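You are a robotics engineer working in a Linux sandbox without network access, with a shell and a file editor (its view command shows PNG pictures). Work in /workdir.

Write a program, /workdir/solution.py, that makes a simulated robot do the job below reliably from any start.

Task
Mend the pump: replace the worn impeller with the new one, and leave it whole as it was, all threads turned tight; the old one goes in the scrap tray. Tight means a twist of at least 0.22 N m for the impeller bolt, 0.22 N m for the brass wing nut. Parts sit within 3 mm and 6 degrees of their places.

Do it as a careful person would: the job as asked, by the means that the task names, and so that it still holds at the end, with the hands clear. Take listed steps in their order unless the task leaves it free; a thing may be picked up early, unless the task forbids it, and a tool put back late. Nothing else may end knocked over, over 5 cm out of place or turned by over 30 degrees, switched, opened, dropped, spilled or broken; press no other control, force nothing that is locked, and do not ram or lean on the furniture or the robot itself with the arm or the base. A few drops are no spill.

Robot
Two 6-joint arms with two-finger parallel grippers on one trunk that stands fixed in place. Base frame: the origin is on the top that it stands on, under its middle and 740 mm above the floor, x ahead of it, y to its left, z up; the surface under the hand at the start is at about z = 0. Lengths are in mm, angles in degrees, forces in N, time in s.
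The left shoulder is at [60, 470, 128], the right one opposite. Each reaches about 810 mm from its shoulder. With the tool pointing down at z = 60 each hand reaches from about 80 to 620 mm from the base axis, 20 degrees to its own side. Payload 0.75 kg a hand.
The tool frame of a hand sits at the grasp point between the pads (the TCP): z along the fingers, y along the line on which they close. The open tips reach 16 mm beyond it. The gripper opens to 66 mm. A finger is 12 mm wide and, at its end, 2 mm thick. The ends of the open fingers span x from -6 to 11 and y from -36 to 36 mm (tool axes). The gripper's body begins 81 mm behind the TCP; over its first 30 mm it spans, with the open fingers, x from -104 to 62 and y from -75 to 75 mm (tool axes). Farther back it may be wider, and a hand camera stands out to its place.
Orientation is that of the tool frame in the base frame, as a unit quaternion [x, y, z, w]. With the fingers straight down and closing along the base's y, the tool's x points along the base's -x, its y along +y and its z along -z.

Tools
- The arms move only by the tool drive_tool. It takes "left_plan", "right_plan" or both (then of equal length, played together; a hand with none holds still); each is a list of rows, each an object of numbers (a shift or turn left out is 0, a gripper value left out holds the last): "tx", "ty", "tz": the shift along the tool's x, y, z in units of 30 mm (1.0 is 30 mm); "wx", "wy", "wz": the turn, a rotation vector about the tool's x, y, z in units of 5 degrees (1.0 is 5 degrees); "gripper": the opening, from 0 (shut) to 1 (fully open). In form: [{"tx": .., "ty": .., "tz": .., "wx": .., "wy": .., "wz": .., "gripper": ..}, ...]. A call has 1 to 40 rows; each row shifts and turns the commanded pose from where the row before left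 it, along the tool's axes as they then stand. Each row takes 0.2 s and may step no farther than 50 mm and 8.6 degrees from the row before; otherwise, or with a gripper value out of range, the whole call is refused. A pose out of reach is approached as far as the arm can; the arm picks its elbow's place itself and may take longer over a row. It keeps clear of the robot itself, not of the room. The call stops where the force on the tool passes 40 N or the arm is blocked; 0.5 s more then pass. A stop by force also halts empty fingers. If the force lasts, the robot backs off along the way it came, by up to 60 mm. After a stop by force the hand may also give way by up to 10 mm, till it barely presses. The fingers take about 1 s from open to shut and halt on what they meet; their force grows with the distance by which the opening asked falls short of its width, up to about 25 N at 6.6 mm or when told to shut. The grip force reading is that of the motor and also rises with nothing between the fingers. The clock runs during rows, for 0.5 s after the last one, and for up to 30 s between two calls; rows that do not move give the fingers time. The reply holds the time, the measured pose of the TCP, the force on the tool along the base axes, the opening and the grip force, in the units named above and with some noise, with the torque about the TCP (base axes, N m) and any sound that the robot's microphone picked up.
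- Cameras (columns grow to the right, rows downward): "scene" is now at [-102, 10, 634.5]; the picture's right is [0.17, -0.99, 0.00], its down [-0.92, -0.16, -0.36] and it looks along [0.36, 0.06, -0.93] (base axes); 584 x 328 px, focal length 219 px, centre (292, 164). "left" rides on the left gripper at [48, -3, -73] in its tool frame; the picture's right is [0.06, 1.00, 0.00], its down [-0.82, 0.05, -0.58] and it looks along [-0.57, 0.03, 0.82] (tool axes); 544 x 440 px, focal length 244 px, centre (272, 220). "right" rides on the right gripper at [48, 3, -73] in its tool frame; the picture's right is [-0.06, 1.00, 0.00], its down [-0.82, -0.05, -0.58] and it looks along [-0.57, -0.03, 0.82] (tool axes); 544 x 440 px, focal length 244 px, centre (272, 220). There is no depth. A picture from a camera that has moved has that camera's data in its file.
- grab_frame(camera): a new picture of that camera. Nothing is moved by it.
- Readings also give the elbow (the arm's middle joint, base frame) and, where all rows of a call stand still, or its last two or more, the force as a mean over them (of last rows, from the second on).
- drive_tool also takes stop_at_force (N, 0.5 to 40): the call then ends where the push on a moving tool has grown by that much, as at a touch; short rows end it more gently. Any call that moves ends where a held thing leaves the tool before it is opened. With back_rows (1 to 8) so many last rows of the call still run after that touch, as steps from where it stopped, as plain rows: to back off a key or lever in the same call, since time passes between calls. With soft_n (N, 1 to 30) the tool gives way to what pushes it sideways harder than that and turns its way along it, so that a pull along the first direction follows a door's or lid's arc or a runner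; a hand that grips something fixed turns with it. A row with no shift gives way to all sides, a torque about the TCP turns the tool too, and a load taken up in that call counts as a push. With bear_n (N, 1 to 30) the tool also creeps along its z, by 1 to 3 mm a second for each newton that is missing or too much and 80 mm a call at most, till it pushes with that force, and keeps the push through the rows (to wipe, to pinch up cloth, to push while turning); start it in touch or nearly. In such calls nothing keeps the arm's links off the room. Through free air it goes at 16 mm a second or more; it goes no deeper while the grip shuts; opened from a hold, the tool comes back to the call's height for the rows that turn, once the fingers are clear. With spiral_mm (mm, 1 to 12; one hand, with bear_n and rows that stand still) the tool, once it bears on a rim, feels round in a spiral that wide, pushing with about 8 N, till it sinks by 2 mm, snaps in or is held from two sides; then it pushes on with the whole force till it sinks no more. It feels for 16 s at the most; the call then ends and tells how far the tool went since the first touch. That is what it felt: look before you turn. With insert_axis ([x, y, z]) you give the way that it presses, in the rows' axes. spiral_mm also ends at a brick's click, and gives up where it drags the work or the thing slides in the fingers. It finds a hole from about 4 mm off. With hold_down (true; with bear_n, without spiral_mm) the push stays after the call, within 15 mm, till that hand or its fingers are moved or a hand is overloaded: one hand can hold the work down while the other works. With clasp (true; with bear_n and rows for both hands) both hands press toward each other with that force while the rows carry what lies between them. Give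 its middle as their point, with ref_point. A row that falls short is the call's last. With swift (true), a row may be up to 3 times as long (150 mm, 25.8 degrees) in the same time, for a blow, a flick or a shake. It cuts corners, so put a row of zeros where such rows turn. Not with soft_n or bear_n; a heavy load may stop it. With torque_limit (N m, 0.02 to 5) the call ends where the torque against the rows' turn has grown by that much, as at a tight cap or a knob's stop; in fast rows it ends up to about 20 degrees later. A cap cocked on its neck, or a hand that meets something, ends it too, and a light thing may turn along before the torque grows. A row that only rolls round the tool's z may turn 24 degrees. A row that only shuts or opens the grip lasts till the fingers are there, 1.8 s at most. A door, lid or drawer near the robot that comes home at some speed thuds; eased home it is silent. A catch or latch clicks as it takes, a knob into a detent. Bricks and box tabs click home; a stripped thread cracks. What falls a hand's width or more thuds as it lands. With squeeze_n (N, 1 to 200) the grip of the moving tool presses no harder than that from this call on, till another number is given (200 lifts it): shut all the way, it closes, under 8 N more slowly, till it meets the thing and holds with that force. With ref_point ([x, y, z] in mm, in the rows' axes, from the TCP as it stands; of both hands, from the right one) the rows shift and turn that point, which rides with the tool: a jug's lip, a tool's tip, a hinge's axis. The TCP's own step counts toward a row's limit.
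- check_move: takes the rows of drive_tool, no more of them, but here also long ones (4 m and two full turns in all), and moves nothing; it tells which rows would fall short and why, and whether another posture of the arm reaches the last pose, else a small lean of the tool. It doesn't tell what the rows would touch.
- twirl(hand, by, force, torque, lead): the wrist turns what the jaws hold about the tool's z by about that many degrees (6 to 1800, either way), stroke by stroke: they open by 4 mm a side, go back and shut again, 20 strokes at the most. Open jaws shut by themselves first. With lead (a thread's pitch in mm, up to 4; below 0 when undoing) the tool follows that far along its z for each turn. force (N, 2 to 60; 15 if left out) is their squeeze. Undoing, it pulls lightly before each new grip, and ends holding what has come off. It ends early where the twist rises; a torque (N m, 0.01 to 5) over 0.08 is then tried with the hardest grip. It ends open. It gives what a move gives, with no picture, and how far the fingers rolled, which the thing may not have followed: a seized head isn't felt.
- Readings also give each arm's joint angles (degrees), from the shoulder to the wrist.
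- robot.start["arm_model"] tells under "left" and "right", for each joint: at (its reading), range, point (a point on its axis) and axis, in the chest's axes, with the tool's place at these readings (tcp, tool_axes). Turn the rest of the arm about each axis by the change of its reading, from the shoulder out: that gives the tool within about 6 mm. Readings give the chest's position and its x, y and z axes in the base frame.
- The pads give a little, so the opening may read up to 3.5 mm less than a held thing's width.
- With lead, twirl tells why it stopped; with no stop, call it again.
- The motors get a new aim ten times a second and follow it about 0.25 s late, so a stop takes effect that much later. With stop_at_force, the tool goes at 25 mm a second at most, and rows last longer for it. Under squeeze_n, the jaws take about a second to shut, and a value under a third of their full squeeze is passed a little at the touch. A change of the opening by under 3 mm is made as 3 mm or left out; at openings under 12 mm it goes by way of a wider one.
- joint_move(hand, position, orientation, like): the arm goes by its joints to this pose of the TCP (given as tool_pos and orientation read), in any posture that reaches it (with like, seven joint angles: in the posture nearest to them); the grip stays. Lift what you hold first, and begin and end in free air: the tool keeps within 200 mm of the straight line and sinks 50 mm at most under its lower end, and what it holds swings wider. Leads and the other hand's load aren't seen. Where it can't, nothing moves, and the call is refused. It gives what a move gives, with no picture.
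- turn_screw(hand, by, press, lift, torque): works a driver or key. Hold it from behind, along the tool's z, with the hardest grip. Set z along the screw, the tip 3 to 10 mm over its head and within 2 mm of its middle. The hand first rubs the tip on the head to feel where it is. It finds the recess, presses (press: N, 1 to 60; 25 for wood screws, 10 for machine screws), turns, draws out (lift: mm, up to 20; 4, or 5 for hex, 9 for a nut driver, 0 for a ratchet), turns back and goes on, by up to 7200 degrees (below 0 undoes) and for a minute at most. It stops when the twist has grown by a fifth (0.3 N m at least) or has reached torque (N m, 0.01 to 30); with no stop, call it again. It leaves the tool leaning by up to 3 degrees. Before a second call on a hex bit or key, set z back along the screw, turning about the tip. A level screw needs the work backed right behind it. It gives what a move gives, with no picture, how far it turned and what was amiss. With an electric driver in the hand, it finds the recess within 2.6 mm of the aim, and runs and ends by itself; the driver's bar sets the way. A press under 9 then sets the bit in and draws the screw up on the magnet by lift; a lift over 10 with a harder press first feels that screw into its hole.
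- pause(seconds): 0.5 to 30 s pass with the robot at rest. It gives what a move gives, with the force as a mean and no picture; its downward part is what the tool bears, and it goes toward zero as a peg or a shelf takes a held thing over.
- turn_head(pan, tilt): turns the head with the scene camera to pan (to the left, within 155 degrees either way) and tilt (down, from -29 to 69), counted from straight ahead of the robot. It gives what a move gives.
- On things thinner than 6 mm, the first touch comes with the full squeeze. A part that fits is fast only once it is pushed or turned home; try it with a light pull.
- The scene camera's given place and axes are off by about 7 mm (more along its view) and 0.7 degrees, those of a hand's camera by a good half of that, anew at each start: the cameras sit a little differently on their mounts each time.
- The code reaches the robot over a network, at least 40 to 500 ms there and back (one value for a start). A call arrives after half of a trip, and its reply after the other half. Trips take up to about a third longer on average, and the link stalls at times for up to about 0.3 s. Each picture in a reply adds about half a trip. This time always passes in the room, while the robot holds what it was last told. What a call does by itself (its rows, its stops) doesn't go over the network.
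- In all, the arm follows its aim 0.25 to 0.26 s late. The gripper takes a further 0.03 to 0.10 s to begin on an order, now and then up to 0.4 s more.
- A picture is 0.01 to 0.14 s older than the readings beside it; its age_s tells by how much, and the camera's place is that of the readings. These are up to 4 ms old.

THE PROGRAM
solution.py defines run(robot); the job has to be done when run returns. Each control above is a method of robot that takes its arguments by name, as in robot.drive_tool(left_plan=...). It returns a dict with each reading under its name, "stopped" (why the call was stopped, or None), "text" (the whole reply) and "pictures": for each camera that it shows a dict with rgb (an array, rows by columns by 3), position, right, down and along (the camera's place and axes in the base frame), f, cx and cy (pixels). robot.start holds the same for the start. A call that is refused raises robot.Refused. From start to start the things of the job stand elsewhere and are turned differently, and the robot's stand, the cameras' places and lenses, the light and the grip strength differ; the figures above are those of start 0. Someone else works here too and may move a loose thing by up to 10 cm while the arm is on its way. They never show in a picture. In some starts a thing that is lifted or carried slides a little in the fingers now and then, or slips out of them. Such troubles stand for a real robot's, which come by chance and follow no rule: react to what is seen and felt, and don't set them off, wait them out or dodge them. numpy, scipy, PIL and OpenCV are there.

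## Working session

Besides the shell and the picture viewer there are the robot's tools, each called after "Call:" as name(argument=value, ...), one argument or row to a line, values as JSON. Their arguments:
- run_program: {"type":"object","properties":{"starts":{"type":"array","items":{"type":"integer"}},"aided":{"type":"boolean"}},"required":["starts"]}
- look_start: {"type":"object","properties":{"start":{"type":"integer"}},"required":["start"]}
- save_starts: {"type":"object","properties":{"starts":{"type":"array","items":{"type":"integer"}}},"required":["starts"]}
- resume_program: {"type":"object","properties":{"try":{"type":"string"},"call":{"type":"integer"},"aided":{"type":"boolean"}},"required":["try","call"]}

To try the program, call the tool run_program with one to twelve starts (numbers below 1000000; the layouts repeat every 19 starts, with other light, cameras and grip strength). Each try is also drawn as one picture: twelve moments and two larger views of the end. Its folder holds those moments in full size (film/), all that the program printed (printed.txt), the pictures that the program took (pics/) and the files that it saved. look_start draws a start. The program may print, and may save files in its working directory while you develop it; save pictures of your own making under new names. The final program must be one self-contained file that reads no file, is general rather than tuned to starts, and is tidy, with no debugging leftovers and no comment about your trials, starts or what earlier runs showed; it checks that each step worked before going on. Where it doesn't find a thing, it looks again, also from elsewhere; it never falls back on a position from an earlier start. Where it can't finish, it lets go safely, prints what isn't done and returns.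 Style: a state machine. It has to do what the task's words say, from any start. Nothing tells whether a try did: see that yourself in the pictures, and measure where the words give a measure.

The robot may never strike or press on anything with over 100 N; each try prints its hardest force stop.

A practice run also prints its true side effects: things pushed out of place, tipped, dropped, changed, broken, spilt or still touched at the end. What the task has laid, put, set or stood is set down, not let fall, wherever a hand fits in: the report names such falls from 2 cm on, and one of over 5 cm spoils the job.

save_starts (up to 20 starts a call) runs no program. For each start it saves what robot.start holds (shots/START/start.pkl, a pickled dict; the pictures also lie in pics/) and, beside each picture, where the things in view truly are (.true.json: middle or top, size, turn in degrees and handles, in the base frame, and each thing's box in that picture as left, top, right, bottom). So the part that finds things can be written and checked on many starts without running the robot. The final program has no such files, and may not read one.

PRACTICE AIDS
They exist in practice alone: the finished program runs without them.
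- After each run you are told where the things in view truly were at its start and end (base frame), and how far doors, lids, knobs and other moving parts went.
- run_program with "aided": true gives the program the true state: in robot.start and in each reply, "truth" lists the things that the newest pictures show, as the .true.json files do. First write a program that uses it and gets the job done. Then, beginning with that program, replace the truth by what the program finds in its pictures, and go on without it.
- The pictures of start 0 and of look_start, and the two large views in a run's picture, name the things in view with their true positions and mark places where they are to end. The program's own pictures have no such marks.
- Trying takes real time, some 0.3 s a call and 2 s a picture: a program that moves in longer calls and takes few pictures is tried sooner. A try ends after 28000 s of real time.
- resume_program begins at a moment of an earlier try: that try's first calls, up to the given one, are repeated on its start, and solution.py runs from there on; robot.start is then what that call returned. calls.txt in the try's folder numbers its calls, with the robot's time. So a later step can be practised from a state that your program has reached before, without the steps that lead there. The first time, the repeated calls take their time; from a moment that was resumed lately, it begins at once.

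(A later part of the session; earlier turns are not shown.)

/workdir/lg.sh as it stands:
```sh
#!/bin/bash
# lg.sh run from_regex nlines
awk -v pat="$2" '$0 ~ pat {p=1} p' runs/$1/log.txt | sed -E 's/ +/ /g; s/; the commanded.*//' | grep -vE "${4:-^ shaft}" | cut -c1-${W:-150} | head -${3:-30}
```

Call:
run_program(
  starts=[84,103,89,108,83,90,94,87,86,88,79,82],
  aided=true,
)

```text
start 84: the program ran to its end; ended at 2053 s after 1397 calls; force stops 0; side effects: none; picture: runs/063_start84/film.png
truly, at the start (base frame, mm): new impeller middle [145.0, -41.0, 10.0], turned -141.0 degrees; pump strainer middle [140.0, 100.0, 134.0], turned -90.0 degrees; brass wing nut middle [140.0, 162.0, 154.0], turned -90.0 degrees; brass wing nut middle [140.0, 38.0, 154.0], turned -90.0 degrees; worn impeller middle [140.0, 100.0, 108.0], turned -90.0 degrees; scrap tray top [84.0, -267.0, 4.0], turned 91.0 degrees; leaflet middle [382.0, 430.0, 133.0], turned -100.0 degrees; yellow hex key middle [209.0, -136.0, 62.0], turned 0.0 degrees; scrap tray middle [84.0, -267.0, 15.0], turned -89.0 degrees
truly, at the end (base frame, mm): new impeller middle [140.0, 100.0, 108.0], turned -94.0 degrees; pump strainer middle [140.0, 99.0, 134.0], turned -90.0 degrees; brass wing nut middle [140.0, 162.0, 154.0], turned -153.0 degrees; brass wing nut middle [140.0, 38.0, 154.0], turned 118.0 degrees; worn impeller middle [85.0, -260.0, 14.0], turned -76.0 degrees; scrap tray top [84.0, -267.0, 4.0], turned 91.0 degrees; leaflet middle [382.0, 430.0, 133.0], turned -100.0 degrees; yellow hex key middle [211.0, -136.0, 62.0], turned 1.0 degrees; scrap tray middle [84.0, -267.0, 15.0], turned -89.0 degrees
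The pump is mended.

start 103: the program ran to its end; ended at 1549 s after 1238 calls; force stops 0; side effects: none; picture: runs/063_start103/film.png
truly, at the start (base frame, mm): new impeller middle [145.0, -41.0, 10.0], turned -141.0 degrees; pump strainer middle [140.0, 100.0, 134.0], turned -90.0 degrees; brass wing nut middle [140.0, 162.0, 154.0], turned -90.0 degrees; brass wing nut middle [140.0, 38.0, 154.0], turned -90.0 degrees; worn impeller middle [140.0, 100.0, 108.0], turned -90.0 degrees; scrap tray top [84.0, -267.0, 4.0], turned 91.0 degrees; leaflet middle [382.0, 430.0, 133.0], turned -100.0 degrees; yellow hex key middle [209.0, -136.0, 62.0], turned 0.0 degrees; scrap tray middle [84.0, -267.0, 15.0], turned -89.0 degrees
truly, at the end (base frame, mm): new impeller middle [140.0, 100.0, 108.0], turned -90.0 degrees; pump strainer middle [141.0, 100.0, 134.0], turned -90.0 degrees; brass wing nut middle [140.0, 162.0, 161.0], turned 33.0 degrees; brass wing nut middle [276.0, -284.0, 12.0], turned 13.0 degrees; worn impeller middle [84.0, -259.0, 14.0], turned -139.0 degrees; scrap tray top [84.0, -267.0, 4.0], turned 91.0 degrees; leaflet middle [382.0, 430.0, 133.0], turned -100.0 degrees; yellow hex key middle [209.0, -138.0, 62.0], turned 0.0 degrees; scrap tray middle [84.0, -267.0, 15.0], turned -89.0 degrees
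start_nut: the left wing nut has slipped out of the fingers
start_nut: the left wing nut is not where it was expected
start_nut: the left wing nut is not where it was expected
start_nut: the left wing nut is not where it was expected
start_nut: the left wing nut is not where it was expected
start_nut: the left wing nut is not where it was expected
start_nut: the left wing nut is not where it was expected
Not done: tighten the left wing nut, tighten the right wing nut

start 89: the program ran to its end; ended at 1791 s after 1367 calls; force stops 0; side effects: none; picture: runs/063_start89/film.png
truly, at the start (base frame, mm): new impeller middle [125.0, -81.0, 10.0], turned 170.0 degrees; pump strainer middle [190.0, 100.0, 134.0], turned -90.0 degrees; brass wing nut middle [190.0, 162.0, 154.0], turned -90.0 degrees; brass wing nut middle [190.0, 38.0, 154.0], turned -90.0 degrees; worn impeller middle [190.0, 100.0, 108.0], turned -90.0 degrees; scrap tray top [158.0, -238.0, 4.0], turned 73.0 degrees; leaflet middle [493.0, 228.0, 133.0], turned -88.0 degrees; yellow hex key middle [259.0, -136.0, 62.0], turned 0.0 degrees; scrap tray middle [158.0, -238.0, 15.0], turned -107.0 degrees
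truly, at the end (base frame, mm): new impeller middle [190.0, 100.0, 108.0], turned -150.0 degrees; pump strainer middle [190.0, 100.0, 134.0], turned -89.0 degrees; brass wing nut middle [190.0, 162.0, 154.0], turned -151.0 degrees; brass wing nut middle [190.0, 38.0, 154.0], turned 113.0 degrees; worn impeller middle [154.0, -233.0, 14.0], turned -119.0 degrees; scrap tray top [158.0, -237.0, 4.0], turned 73.0 degrees; yellow hex key middle [262.0, -138.0, 62.0], turned 2.0 degrees; scrap tray middle [158.0, -237.0, 15.0], turned -107.0 degrees; leaflet middle [493.0, 228.0, 133.0], turned -88.0 degrees
The pump is mended.

start 108: the program ran to its end; ended at 1823 s after 1459 calls; force stops 0; side effects: none; picture: runs/063_start108/film.png
truly, at the start (base frame, mm): new impeller middle [125.0, -81.0, 10.0], turned 170.0 degrees; pump strainer middle [190.0, 100.0, 134.0], turned -90.0 degrees; brass wing nut middle [190.0, 162.0, 154.0], turned -90.0 degrees; brass wing nut middle [190.0, 38.0, 154.0], turned -90.0 degrees; worn impeller middle [190.0, 100.0, 108.0], turned -90.0 degrees; scrap tray top [158.0, -238.0, 4.0], turned 73.0 degrees; yellow hex key middle [259.0, -136.0, 62.0], turned 0.0 degrees; leaflet middle [493.0, 228.0, 133.0], turned -88.0 degrees; scrap tray middle [158.0, -238.0, 15.0], turned -107.0 degrees
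truly, at the end (base frame, mm): new impeller middle [190.0, 100.0, 108.0], turned -149.0 degrees; pump strainer middle [190.0, 101.0, 134.0], turned -89.0 degrees; brass wing nut middle [190.0, 162.0, 154.0], turned -145.0 degrees; brass wing nut middle [190.0, 38.0, 154.0], turned 111.0 degrees; worn impeller middle [155.0, -232.0, 14.0], turned -121.0 degrees; scrap tray top [158.0, -237.0, 4.0], turned 73.0 degrees; yellow hex key middle [262.0, -138.0, 62.0], turned 1.0 degrees; scrap tray middle [158.0, -237.0, 15.0], turned -107.0 degrees; leaflet middle [493.0, 228.0, 133.0], turned -88.0 degrees
seat_strainer: the strainer is not where it was expected
The pump is mended.

start 83: the program ran to its end; ended at 1832 s after 1460 calls; force stops 0; side effects: none; picture: runs/063_start83/film.png
truly, at the start (base frame, mm): new impeller middle [143.0, -105.0, 10.0], turned -17.0 degrees; pump strainer middle [190.0, 50.0, 134.0], turned -90.0 degrees; brass wing nut middle [190.0, 112.0, 154.0], turned -90.0 degrees; brass wing nut middle [190.0, -12.0, 154.0], turned -90.0 degrees; worn impeller middle [190.0, 50.0, 108.0], turned -90.0 degrees; scrap tray top [52.0, -256.0, 4.0], turned 84.0 degrees; yellow hex key middle [259.0, -186.0, 62.0], turned 0.0 degrees; leaflet middle [478.0, 335.0, 133.0], turned -94.0 degrees; scrap tray middle [52.0, -256.0, 15.0], turned -96.0 degrees
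truly, at the end (base frame, mm): new impeller middle [190.0, 50.0, 108.0], turned 31.0 degrees; pump strainer middle [190.0, 49.0, 134.0], turned -90.0 degrees; brass wing nut middle [190.0, 112.0, 154.0], turned -144.0 degrees; brass wing nut middle [190.0, -12.0, 154.0], turned 114.0 degrees; worn impeller middle [60.0, -254.0, 14.0], turned -133.0 degrees; scrap tray top [52.0, -256.0, 4.0], turned 84.0 degrees; yellow hex key middle [261.0, -188.0, 62.0], turned -2.0 degrees; leaflet middle [478.0, 335.0, 133.0], turned -94.0 degrees; scrap tray middle [52.0, -256.0, 15.0], turned -96.0 degrees
seat_new_impeller: the hand does not get down to the new impeller
seat_new_impeller: the hand does not get down to the new impeller
take_key: the key sticks in its block
The pump is mended.

start 90: the program ran to its end; ended at 2007 s after 1336 calls; force stops 0; side effects: none; picture: runs/063_start90/film.png
truly, at the start (base frame, mm): new impeller middle [122.0, -127.0, 10.0], turned -100.0 degrees; pump strainer middle [190.0, 50.0, 134.0], turned -90.0 degrees; brass wing nut middle [190.0, 112.0, 154.0], turned -90.0 degrees; brass wing nut middle [190.0, -12.0, 154.0], turned -90.0 degrees; worn impeller middle [190.0, 50.0, 108.0], turned -90.0 degrees; scrap tray top [63.0, -282.0, 4.0], turned 75.0 degrees; yellow hex key middle [259.0, -186.0, 62.0], turned 0.0 degrees; leaflet middle [446.0, 203.0, 133.0], turned -88.0 degrees; scrap tray middle [63.0, -282.0, 15.0], turned -105.0 degrees
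truly, at the end (base frame, mm): new impeller middle [190.0, 50.0, 108.0], turned -31.0 degrees; pump strainer middle [191.0, 50.0, 134.0], turned -90.0 degrees; brass wing nut middle [190.0, 112.0, 154.0], turned -156.0 degrees; brass wing nut middle [190.0, -12.0, 154.0], turned 109.0 degrees; worn impeller middle [66.0, -276.0, 14.0], turned 167.0 degrees; scrap tray top [63.0, -280.0, 4.0], turned 75.0 degrees; yellow hex key middle [261.0, -187.0, 62.0], turned -1.0 degrees; scrap tray middle [63.0, -280.0, 15.0], turned -105.0 degrees; leaflet middle [446.0, 203.0, 133.0], turned -88.0 degrees
The pump is mended.

start 94: the program ran to its end; ended at 1732 s after 1364 calls; force stops 0; side effects: none; picture: runs/063_start94/film.png
truly, at the start (base frame, mm): new impeller middle [45.0, -115.0, 10.0], turned 78.0 degrees; pump strainer middle [190.0, 50.0, 134.0], turned -90.0 degrees; brass wing nut middle [190.0, 112.0, 154.0], turned -90.0 degrees; brass wing nut middle [190.0, -12.0, 154.0], turned -90.0 degrees; worn impeller middle [190.0, 50.0, 108.0], turned -90.0 degrees; scrap tray top [71.0, -260.0, 4.0], turned 83.0 degrees; yellow hex key middle [259.0, -186.0, 62.0], turned 0.0 degrees; leaflet middle [425.0, 265.0, 133.0], turned -92.0 degrees; scrap tray middle [71.0, -260.0, 15.0], turned -97.0 degrees
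truly, at the end (base frame, mm): new impeller middle [190.0, 50.0, 108.0], turned 90.0 degrees; pump strainer middle [190.0, 50.0, 134.0], turned -90.0 degrees; brass wing nut middle [190.0, 112.0, 154.0], turned -153.0 degrees; brass wing nut middle [190.0, -12.0, 154.0], turned 113.0 degrees; worn impeller middle [69.0, -255.0, 14.0], turned -137.0 degrees; scrap tray top [71.0, -259.0, 4.0], turned 83.0 degrees; yellow hex key middle [263.0, -184.0, 62.0], turned 4.0 degrees; leaflet middle [425.0, 265.0, 133.0], turned -92.0 degrees; scrap tray middle [71.0, -259.0, 15.0], turned -97.0 degrees
The pump is mended.

start 87: the program ran to its end; ended at 2205 s after 1336 calls; force stops 0; side effects: none; picture: runs/063_start87/film.png
truly, at the start (base frame, mm): new impeller middle [96.0, -108.0, 10.0], turned 118.0 degrees; pump strainer middle [190.0, 50.0, 134.0], turned -90.0 degrees; brass wing nut middle [190.0, 112.0, 154.0], turned -90.0 degrees; brass wing nut middle [190.0, -12.0, 154.0], turned -90.0 degrees; worn impeller middle [190.0, 50.0, 108.0], turned -90.0 degrees; scrap tray top [55.0, -256.0, 4.0], turned 82.0 degrees; yellow hex key middle [259.0, -186.0, 62.0], turned 0.0 degrees; leaflet middle [380.0, 390.0, 133.0], turned -98.0 degrees; scrap tray middle [55.0, -256.0, 15.0], turned -98.0 degrees
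truly, at the end (base frame, mm): new impeller middle [190.0, 50.0, 108.0], turned 150.0 degrees; pump strainer middle [191.0, 50.0, 134.0], turned -90.0 degrees; brass wing nut middle [190.0, 112.0, 154.0], turned -147.0 degrees; brass wing nut middle [190.0, -12.0, 154.0], turned 97.0 degrees; worn impeller middle [51.0, -255.0, 14.0], turned -133.0 degrees; scrap tray top [55.0, -256.0, 4.0], turned 82.0 degrees; leaflet middle [380.0, 390.0, 133.0], turned -98.0 degrees; yellow hex key middle [262.0, -188.0, 62.0], turned 1.0 degrees; scrap tray middle [55.0, -256.0, 15.0], turned -98.0 degrees
The pump is mended.

start 86: the program ran to its end; ended at 2133 s after 1369 calls; force stops 0; side effects: none; picture: runs/063_start86/film.png
truly, at the start (base frame, mm): new impeller middle [97.0, -123.0, 10.0], turned -63.0 degrees; pump strainer middle [190.0, 50.0, 134.0], turned -90.0 degrees; brass wing nut middle [190.0, 112.0, 154.0], turned -90.0 degrees; brass wing nut middle [190.0, -12.0, 154.0], turned -90.0 degrees; worn impeller middle [190.0, 50.0, 108.0], turned -90.0 degrees; scrap tray top [138.0, -297.0, 4.0], turned 70.0 degrees; yellow hex key middle [259.0, -186.0, 62.0], turned 0.0 degrees; scrap tray middle [138.0, -297.0, 15.0], turned -110.0 degrees; leaflet middle [463.0, 338.0, 133.0], turned -85.0 degrees
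truly, at the end (base frame, mm): new impeller middle [190.0, 50.0, 108.0], turned -29.0 degrees; pump strainer middle [190.0, 50.0, 134.0], turned -90.0 degrees; brass wing nut middle [190.0, 112.0, 154.0], turned -166.0 degrees; brass wing nut middle [190.0, -12.0, 154.0], turned 102.0 degrees; worn impeller middle [138.0, -296.0, 14.0], turned -29.0 degrees; scrap tray top [138.0, -297.0, 4.0], turned 70.0 degrees; yellow hex key middle [258.0, -185.0, 62.0], turned 2.0 degrees; leaflet middle [463.0, 338.0, 133.0], turned -85.0 degrees; scrap tray middle [138.0, -297.0, 15.0], turned -110.0 degrees
loosen_bolt: the impeller bolt is not where it was expected
The pump is mended.

start 88: the program ran to its end; ended at 2306 s after 1426 calls; force stops 0; side effects: none; picture: runs/063_start88/film.png
truly, at the start (base frame, mm): new impeller middle [66.0, -118.0, 10.0], turned -51.0 degrees; pump strainer middle [190.0, 50.0, 134.0], turned -90.0 degrees; brass wing nut middle [190.0, 112.0, 154.0], turned -90.0 degrees; brass wing nut middle [190.0, -12.0, 154.0], turned -90.0 degrees; worn impeller middle [190.0, 50.0, 108.0], turned -90.0 degrees; scrap tray top [108.0, -264.0, 4.0], turned 78.0 degrees; yellow hex key middle [259.0, -186.0, 62.0], turned 0.0 degrees; leaflet middle [440.0, 198.0, 133.0], turned -87.0 degrees; scrap tray middle [108.0, -264.0, 15.0], turned -102.0 degrees
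truly, at the end (base frame, mm): new impeller middle [190.0, 50.0, 108.0], turned -29.0 degrees; pump strainer middle [191.0, 50.0, 134.0], turned -90.0 degrees; brass wing nut middle [190.0, 112.0, 154.0], turned -145.0 degrees; brass wing nut middle [190.0, -12.0, 154.0], turned 110.0 degrees; worn impeller middle [109.0, -264.0, 14.0], turned -78.0 degrees; scrap tray top [108.0, -264.0, 4.0], turned 78.0 degrees; yellow hex key middle [260.0, -188.0, 62.0], turned -3.0 degrees; scrap tray middle [108.0, -264.0, 15.0], turned -102.0 degrees; leaflet middle [440.0, 198.0, 133.0], turned -87.0 degrees
The pump is mended.

start 79: the program ran to its end; ended at 1544 s after 1185 calls; force stops 4, the hardest at 65 N; side effects: none; picture: runs/063_start79/film.png
truly, at the start (base frame, mm): new impeller middle [77.0, -139.0, 10.0], turned -162.0 degrees; pump strainer middle [190.0, 50.0, 134.0], turned -90.0 degrees; brass wing nut middle [190.0, 112.0, 154.0], turned -90.0 degrees; brass wing nut middle [190.0, -12.0, 154.0], turned -90.0 degrees; worn impeller middle [190.0, 50.0, 108.0], turned -90.0 degrees; scrap tray top [119.0, -295.0, 4.0], turned 72.0 degrees; yellow hex key middle [259.0, -186.0, 62.0], turned 0.0 degrees; leaflet middle [477.0, 157.0, 133.0], turned -101.0 degrees; scrap tray middle [119.0, -295.0, 15.0], turned -108.0 degrees
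truly, at the end (base frame, mm): new impeller middle [190.0, 50.0, 108.0], turned -150.0 degrees; pump strainer middle [213.0, 270.0, 26.0], turned -90.0 degrees; impeller bolt middle [330.0, 443.0, 11.0], turned -124.0 degrees; brass wing nut middle [50.0, 237.0, 12.0], turned 62.0 degrees; brass wing nut middle [309.0, -342.0, 12.0], turned 1.0 degrees; worn impeller middle [118.0, -287.0, 14.0], turned 149.0 degrees; scrap tray top [119.0, -294.0, 4.0], turned 72.0 degrees; yellow hex key middle [260.0, -184.0, 62.0], turned 2.0 degrees; scrap tray middle [119.0, -294.0, 15.0], turned -108.0 degrees; leaflet middle [477.0, 157.0, 133.0], turned -101.0 degrees
seat_new_impeller: the new impeller does not go down to its place
seat_new_impeller: the new impeller does not go down to its place
seat_new_impeller: stopped in row 1 (right hand): the held thing left the tool; the commanded pose is now the measured one
seat_new_impeller: stopped in row 22 (right hand): the force on the tool passed its limit at 48 N (the readings are from after the stop); the commanded pose is now the measured one
seat_new_impeller: stopped in row 22 (right hand): the force on the tool passed its limit at 40 N (the readings are from after the stop); the commanded pose is now the measured one
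seat_new_impeller: stopped in row 22 (right hand): the force on the tool passed its limit at 62 N (the readings are from after the stop); the commanded pose is now the measured one
seat_new_impeller: stopped in row 22 (right hand): the force on the tool passed its limit at 65 N (the readings are from after the stop); the commanded pose is now the measured one
Not done: seat the new impeller, tighten the impeller bolt, seat the strainer, tighten the left wing nut, tighten the right wing nut

start 82: the program ran to its end; ended at 1858 s after 1331 calls; force stops 0; side effects: none; picture: runs/063_start82/film.png
truly, at the start (base frame, mm): new impeller middle [95.0, -118.0, 10.0], turned -115.0 degrees; pump strainer middle [190.0, 50.0, 134.0], turned -90.0 degrees; brass wing nut middle [190.0, 112.0, 154.0], turned -90.0 degrees; brass wing nut middle [190.0, -12.0, 154.0], turned -90.0 degrees; worn impeller middle [190.0, 50.0, 108.0], turned -90.0 degrees; scrap tray top [146.0, -283.0, 4.0], turned 86.0 degrees; yellow hex key middle [259.0, -186.0, 62.0], turned 0.0 degrees; leaflet middle [478.0, 278.0, 133.0], turned -101.0 degrees; scrap tray middle [146.0, -283.0, 15.0], turned -94.0 degrees
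truly, at the end (base frame, mm): new impeller middle [190.0, 50.0, 108.0], turned -91.0 degrees; pump strainer middle [191.0, 49.0, 134.0], turned -90.0 degrees; brass wing nut middle [190.0, 112.0, 154.0], turned -155.0 degrees; brass wing nut middle [190.0, -12.0, 154.0], turned 108.0 degrees; worn impeller middle [144.0, -277.0, 14.0], turned -90.0 degrees; scrap tray top [146.0, -283.0, 4.0], turned 86.0 degrees; yellow hex key middle [263.0, -185.0, 62.0], turned 2.0 degrees; scrap tray middle [146.0, -283.0, 15.0], turned -94.0 degrees; leaflet middle [478.0, 278.0, 133.0], turned -101.0 degrees
The pump is mended.
```

```bash
cd /workdir; cp -r src src_063; ./lg.sh 063_start103 "== start_nut" 26; echo; W=135 ./lg.sh 063_start79 "== lift_worn" 8; W=135 ./lg.sh 063_start79 "== seat_new" 44 "best|TROUBLE.*force"
```

```text
== start_nut call 1108 t 1346.1
 best -1.1 -76
 see left wing nut [171.86 308.71 2.51] 104 0.0 d [ 0. -0.18 0.49] 1.33
 see left wing nut [171.94 308.63 3.39] 104 0.0 d [ 0.08 -0.08 0.88] 1.33
 glide 11 6.15 6.4 [[-0.2, 0.1, 0.7, 0.2, -0.2], [0.2, 0.3, 0.4, 0.1, -0.3], [5.3, 4.6, 3.1, 1.5, 0.4]]
 see left wing nut [170.6 309.38 3.98] 104 0.0 d [-1.34 0.74 0.6 ] 1.36
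 glide 9 9.8 10.6 [[-3.7, -2.0, -0.9, -1.0, -0.5], [-0.7, 0.4, 0.5, 0.5, 0.5], [-10.2, -6.7, -4.4, -1.5, 1.2]]
 see strainer [134.69 102.06 141.93] 91 0.5 d [-0.2 0.01 -0.1 ] 2.54
 see left wing nut [141.71 174.27 183.01] -136 2.3 d [ 0.03 0.05 -0.4 ] 1.34
 stud [-0.73 0.55 -0. ] 1.0 0.27
 glide 18 4.7 11.9 [[0.4, 0.2, 0.1, 0.1, 0.1], [-0.0, 0.1, -0.2, -0.2, -0.2], [7.4, 6.2, 3.6, 3.6, 3.6]]
 glide 9 21.0 22.3 [[-0.4, -0.8, -1.1, -2.2, -2.1], [0.2, 1.1, 1.8, 1.9, 2.0], [-10.3, -7.7, -4.1, -2.3, 0.4]]
TROUBLE Trouble('the left wing nut has slipped out of the fingers')
== start_nut call 1162 t 1399.8
 spot left wing nut [211.61 214. 12. ] 0.34
 best -199.01 -136
 see left wing nut [208.33 210.78 -2.28] 43 0.0 d [-3.27 -3.22 -2.28] 0.02
 spot left wing nut [148.5 169.36 12. ] 0.66
 see left wing nut [143.67 170.59 0.77] 112 0.0 d [-4.83 1.23 0.77] 0.79
TROUBLE Trouble('the left wing nut is not where it was expected')
== start_nut call 1173 t 1420.8
 spot left wing nut [212.9 216. 12. ] 0.3
 best -205.43 -136
 see left wing nut [209.79 212.21 -2.89] 43 0.1 d [-3.11 -3.8 -2.89] 0.02
 spot left wing nut [150.46 169.97 12. ] 0.6
 see left wing nut [146. 171.91 1.23] 111 0.0 d [-4.46 1.93 1.23] 0.82

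== lift_worn_impeller call 612 t 899.4
 best -24.83 100
 see worn impeller [190.05 43.46 99.09] 91 0.6 d [ 2.92 -2.57 1.09] 2.05
 see worn impeller [189.77 43.25 98.87] 91 0.5 d [-0.29 -0.21 -0.23] 1.83
 glide 20 3.0 10.1 [[-0.2, 0.2, 0.6, 1.0, 1.1], [0.6, 0.5, 0.8, 0.9, 0.9], [1.7, 1.6, 1.3, 1.0, 0.9]]
 see worn impeller [189.95 44.3 99.07] 93 0.5 d [0.18 1.06 0.2 ] 1.4
 glide 17 7.85 7.7 [[-1.5, -1.1, 0.2, 0.3, -0.4], [-2.3, -2.9, -2.1, -1.4, -1.0], [-10.5, -7.9, -3.4, -1.5, -0.2]]
== scrap_worn_impeller call 654 t 944.6
== seat_new_impeller call 685 t 985.8
 spot new impeller [ 79.51 -139.88 6. ] 0.94
 see new impeller [ 76.03 -144.71 0.43] 20 0.8 d [-3.48 -4.82 0.43] 1.9
 see new impeller [ 75.94 -143.46 -0.53] 20 0.8 d [-0.09 1.24 -0.96] 1.84
 see new impeller [ 76.45 -144.64 1.46] 20 0.8 d [ 0.51 -1.18 1.98] 1.92
 glide 12 5.8 6.7 [[0.2, -0.1, 0.3, 0.7, 0.9], [0.4, 0.1, 0.0, 0.3, 0.4], [4.1, 3.5, 2.6, 1.1, 0.7]]
 see new impeller [ 76.46 -144.36 0.36] 22 0.7 d [ 0.01 0.28 -1.1 ] 1.85
 glide 11 12.35 12.9 [[-4.4, -3.5, -1.8, -1.1, 0.3], [-1.4, -1.5, -0.9, -1.0, -0.1], [-11.8, -9.0, -5.9, -3.1, 0.3]]
 see new impeller [191.74 41.72 130.93] 32 1.3 d [-0.33 0.21 -5.5 ] 1.92
 glide 28 3.0 11.2 [[-0.2, -0.1, -0.4, -0.4, -0.4], [-0.3, -0.4, -0.3, -0.4, -0.4], [7.4, 7.3, 6.4, 6.2, 6.1]]
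 glide 13 6.6 5.9 [[-0.5, -0.6, -0.4, -0.8, 0.3], [0.1, 0.4, 0.4, 0.2, 0.1], [-9.8, -7.9, -5.3, -3.0, 0.4]]
 see new impeller [190.04 44.02 126.3 ] 32 2.0 d [ 0.04 -0.5 -0.14] 1.92
 glide 19 3.1 10.6 [[2.3, 2.3, 3.3, 3.2, 3.2], [1.1, 0.9, 1.1, 1.1, 1.2], [18.5, 17.1, 16.5, 16.4, 16.5]]
 glide 7 6.05 6.1 [[-5.4, -5.5, -3.8, -2.5, -0.5], [-2.1, -2.3, -2.2, -1.2, -1.0], [-12.4, -8.9, -5.0, -1.9, 0.7]]
 see new impeller [189.98 48.36 127.2 ] 32 3.9 d [ 0.12 -0.45 0.44] 1.9
 glide 13 2.7 9.9 [[4.8, 4.7, 4.8, 4.7, 4.8], [0.6, 0.5, 0.4, 0.4, 0.4], [18.1, 18.0, 17.2, 17.2, 17.2]]
 glide 6 6.8 6.8 [[-2.6, -3.9, -4.1, -2.9, -1.6], [-0.8, -1.2, -1.1, -1.2, -1.0], [-10.8, -11.0, -6.9, -2.7, 2.2]]
 see new impeller [190.14 45.68 128.82] 32 6.8 d [ 0.26 -0.68 0.52] 1.77
 glide 17 2.5 9.8 [[-0.0, -0.0, 0.0, 0.0, 0.0], [0.6, 0.6, 0.6, 0.6, 0.6], [12.6, 12.5, 12.5, 12.5, 12.4]]
 glide 9 7.0 8.1 [[-1.7, -1.0, -0.9, -0.3, 0.2], [-0.6, -0.9, -1.1, -1.3, -1.5], [-10.8, -7.3, -4.6, -1.9, 1.4]]
 see new impeller [191.18 43.73 127.54] 32 5.8 d [-0.64 0.68 0.09] 1.3
 glide 15 3.6 9.7 [[0.4, 0.5, 1.6, 2.2, 2.2], [0.7, 0.7, 0.9, 1.1, 1.1], [19.6, 19.4, 18.9, 18.6, 18.5]]
 glide 6 6.3 6.5 [[-0.1, -2.9, -3.7, -2.6, -1.2], [-0.0, -0.5, -0.6, -1.0, -1.6], [-8.4, -9.0, -7.5, -2.4, 2.0]]
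 see new impeller [192.6 45.39 128.4 ] 32 7.3 d [ 0.41 -0.91 0.31] 1.86
TROUBLE Trouble('the new impeller does not go down to its place')
== seat_new_impeller call 846 t 1143.7
 glide 14 7.3 8.9 [[-0.2, 0.3, 0.4, -0.3, 0.2], [-1.4, -1.0, -1.2, -1.0, -0.9], [-9.4, -5.8, -2.7, -2.0, 2.6]]
 see new impeller [189.57 41.72 128.94] 33 1.2 d [ 0.04 0.22 -0.1 ] 1.77
 glide 20 3.1 12.4 [[-0.3, -0.3, -0.2, -0.2, -0.3], [-0.3, -0.4, -0.4, -0.5, -0.4], [12.2, 11.9, 11.4, 11.4, 11.3]]
 glide 10 6.15 5.9 [[-0.9, -0.8, -0.4, 0.0, -0.3], [-0.3, -0.2, 0.3, -0.0, -0.1], [-11.7, -10.2, -6.5, -2.7, -0.6]]
 see new impeller [190.14 43.93 125.33] 33 2.6 d [ 0.04 -0.04 -0.12] 1.86
 glide 17 2.9 10.9 [[1.2, 1.7, 2.1, 2.2, 2.3], [0.2, 0.7, 1.0, 0.9, 0.9], [19.4, 19.1, 18.8, 18.8, 18.8]]
 glide 6 5.8 5.8 [[-0.7, -3.4, -4.4, -3.6, -2.1], [-0.6, -1.5, -2.0, -1.8, -0.7], [-8.7, -9.9, -8.5, -5.0, -0.5]]
 see new impeller [189.03 46.23 125.23] 32 5.0 d [-0.13 -0.13 -0.3 ] 1.43
 glide 20 2.5 10.6 [[1.1, 0.8, 0.9, 0.9, 0.9], [-1.2, -1.1, -1.0, -1.0, -1.0], [12.1, 11.7, 11.6, 11.6, 11.5]]
 glide 11 7.6 7.3 [[-1.5, -1.2, -0.5, -0.7, 0.1], [-0.3, -0.2, 0.1, 0.6, 0.7], [-9.4, -6.7, -3.1, -1.2, 1.6]]
 see new impeller [189.37 44.07 122.87] 32 4.8 d [ 0.32 -0.23 -4.83] 1.29
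 glide 25 1.9 9.7 [[0.4, 0.5, 0.6, 0.5, 0.6], [0.8, 0.7, 1.0, 0.9, 0.9], [12.6, 12.2, 11.4, 11.0, 11.0]]
 glide 11 6.8 7.8 [[-0.5, 0.1, 0.4, -0.2, -0.4], [-1.0, -1.3, -1.4, -1.1, -1.0], [-8.0, -5.4, -2.3, -1.7, -0.0]]
 see new impeller [190.93 44.18 125.39] 32 1.4 d [-0.17 0.97 -0.65] 1.85
 glide 25 2.8 10.3 [[-0.3, -0.3, -0.4, -0.2, -0.3], [1.2, 1.2, 1.0, 1.1, 1.2], [13.5, 13.2, 12.9, 12.6, 12.6]]
 glide 11 6.6 8.6 [[0.7, 0.0, 0.1, 0.1, -0.5], [-3.4, -3.7, -2.0, -1.6, -1.4], [-5.4, -4.2, -2.9, -1.0, 0.1]]
 see new impeller [191.18 44.41 125.97] 32 2.1 d [-0.27 -0.15 -0.14] 1.72
TROUBLE Trouble('the new impeller does not go down to its place')
```

```bash
cd /workdir && W=135 ./lg.sh 063_start83 "== seat_new" 22 "^ shaft"; grep -B3 -A6 "sticks in its" runs/063_start83/log.txt | sed -E 's/ +/ /g' | cut -c1-140; grep -B4 "bolt is not" runs/063_start86/log.txt | sed -E 's/ +/ /g' | cut -c1-140; for d in runs/06[23]_*; do awk '/^==/{st=$2;n=0} st=="seat_new_impeller" && /glide/{n++; l[n]=$0} /^== check_new/{x=l[length(l)]; delete l} END{}' $d/log.txt; done; grep -h -B1 "== check_new" runs/06[23]_*/log.txt | grep glide | sed -E 's/ +/ /g; s/\[\[.*, ([-0-9.]+)\], \[.*, ([-0-9.]+)\], \[.*, ([-0-9.]+)\]\]/\1 \2 \3/; s/glide//' | tr '\n' ';'
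```

```text
== seat_new_impeller call 706 t 866.1
 spot new impeller [ 142.54 -101.11 6. ] 0.99
 best -6.27 9
 see new impeller [ 134.51 -104.5 1.39] -16 0.2 d [-8.03 -3.4 1.39] 2.07
 best -3.24 53
 see new impeller [ 136.76 -104.66 -0.39] -18 0.7 d [ 2.26 -0.16 -1.78] 2.02
 see new impeller [ 135.91 -105.05 0.54] -16 0.3 d [-0.85 -0.39 0.93] 1.99
 glide 9 6.25 10.7 [[-1.1, -1.4, -1.4, 0.1, 0.2], [-0.3, -0.9, -0.9, -0.9, -0.8], [10.1, 6.5, 5.6, 5.8, 5.6]]
TROUBLE Trouble('the hand does not get down to the new impeller')
== seat_new_impeller call 722 t 884.3
 spot new impeller [ 142.42 -100.08 6.54] 0.98
 best -6.65 53
 see new impeller [ 137. -104.05 -0.61] -18 0.7 d [-5.42 -3.96 -1.14] 2.02
 see new impeller [ 136.32 -104.43 0.2 ] -16 0.4 d [-0.68 -0.38 0.8 ] 2.01
 glide 9 6.0 12.4 [[0.5, 1.1, 0.3, 0.2, 0.2], [-0.2, 0.0, 0.2, 0.3, 0.3], [10.0, 6.8, 6.1, 5.9, 5.9]]
TROUBLE Trouble('the hand does not get down to the new impeller')
== seat_new_impeller call 741 t 906.8
 spot new impeller [142.46 -99.87 6.2 ] 0.99
 best -6.61 53
 see new impeller [ 136.83 -103.61 -0.47] -18 0.7 d [-5.63 -3.74 -0.67] 2.07
 see new impeller [ 136.55 -104.33 0.68] -16 0.4 d [-0.28 -0.73 1.15] 2.1
 glide 13 6.3 13.2 [[1.1, 1.3, 1.6, 1.9, 2.2], [-0.3, -0.0, 0.1, 0.2, 0.1], [4.4, 3.9, 2.8, 2.7, 2.7]]
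 see hex key [ 245.16 -192.16 4.99] -2 0.3 d [-0.21 0.2 -1.81] 1.3
 glide 13 5.8 7.0 [[-0.1, -0.8, -0.4, 0.2, 0.8], [0.0, 0.4, 0.5, 0.5, 0.1], [4.0, 3.4, 2.9, 1.3, 0.3]]
 glide 6 None 25.8 [[0.1, -0.2, -0.8, -1.6, -2.6], [-0.1, 0.1, 0.4, 0.5, 0.8], [-45.0, -44.9, -44.6, -44.4, -44.0]]
TROUBLE Trouble('the key sticks in its block')
== take_key call 922 t 1134.6
 glide 9 9.35 9.5 [[-0.6, -1.1, -1.9, -2.0, -2.2], [0.1, 0.3, -0.0, -0.5, -0.5], [-8.9, -6.7, -4.0, -0.8, 1.9]]
== tighten_bolt call 933 t 1146.7
 best -4.46 -2
 shaft 0.84 1.0
 see hex key [ 255.1 -187.39 95.31] -2 5.7 d [8.35 4.92 1.2 ] 1.2
 sight [ 0.18 2.11 18.8 ] d [ 0.38 2.43 -1.18 -1.16 -0.62 -0. ]
 glide 5 7.3 7.4 [[2.1, 2.1, 2.3, 2.6, 1.9], [0.4, 0.5, 0.5, 0.8, 0.6], [4.8, 2.3, 1.9, 0.8, -1.7]]
 see impeller bolt [195.29 49.93 131.01] 0 0.0 d [2.15 2.74 0.01] 1.27
 see impeller bolt [195.38 49.42 131.02] 0 0.0 d [2.24 2.23 0.02] 0.93
TROUBLE Trouble('the impeller bolt is not where it was expected')
  43 3.3 9.4 0.1 -0.3 -0.3;  41 3.5 14.1 0.8 -0.3 -0.2;  35 3.0 9.2 0.2 -0.1 -0.2;  39 2.2 12.1 0.6 1.0 0.1;  35 3.55 12.0 0.0 0.2 0.1;  33 2.9 10.9 -0.1 -0.3 0.5;  34 4.1 11.9 -0.0 0.3 -0.3;  42 3.4 10.5 0.5 -0.8 -2.0;  35 3.8 9.8 0.2 -0.0 0.1;  37 3.4 13.3 -0.2 0.7 -1.2;  37 3.6 11.5 0.4 -0.2 -0.4;  40 3.5 9.3 0.1 0.2 -0.6;  41 3.5 9.6 0.1 -0.2 -0.1;  36 3.2 11.8 -0.4 -0.4 0.2;  34 3.85 9.5 0.0 -0.1 -0.1;  31 2.9 9.8 0.5 -1.5 -0.9;  37 3.45 12.8 1.3 1.0 -0.5;  36 4.15 12.3 0.4 0.4 -0.9;  35 4.4 11.0 -0.6 -0.4 0.3;  40 3.4 11.2 0.6 -0.6 -0.6;  36 3.2 10.8 -0.3 0.8 -1.1;  33 2.7 10.3 0.8 -1.6 -0.3;
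```

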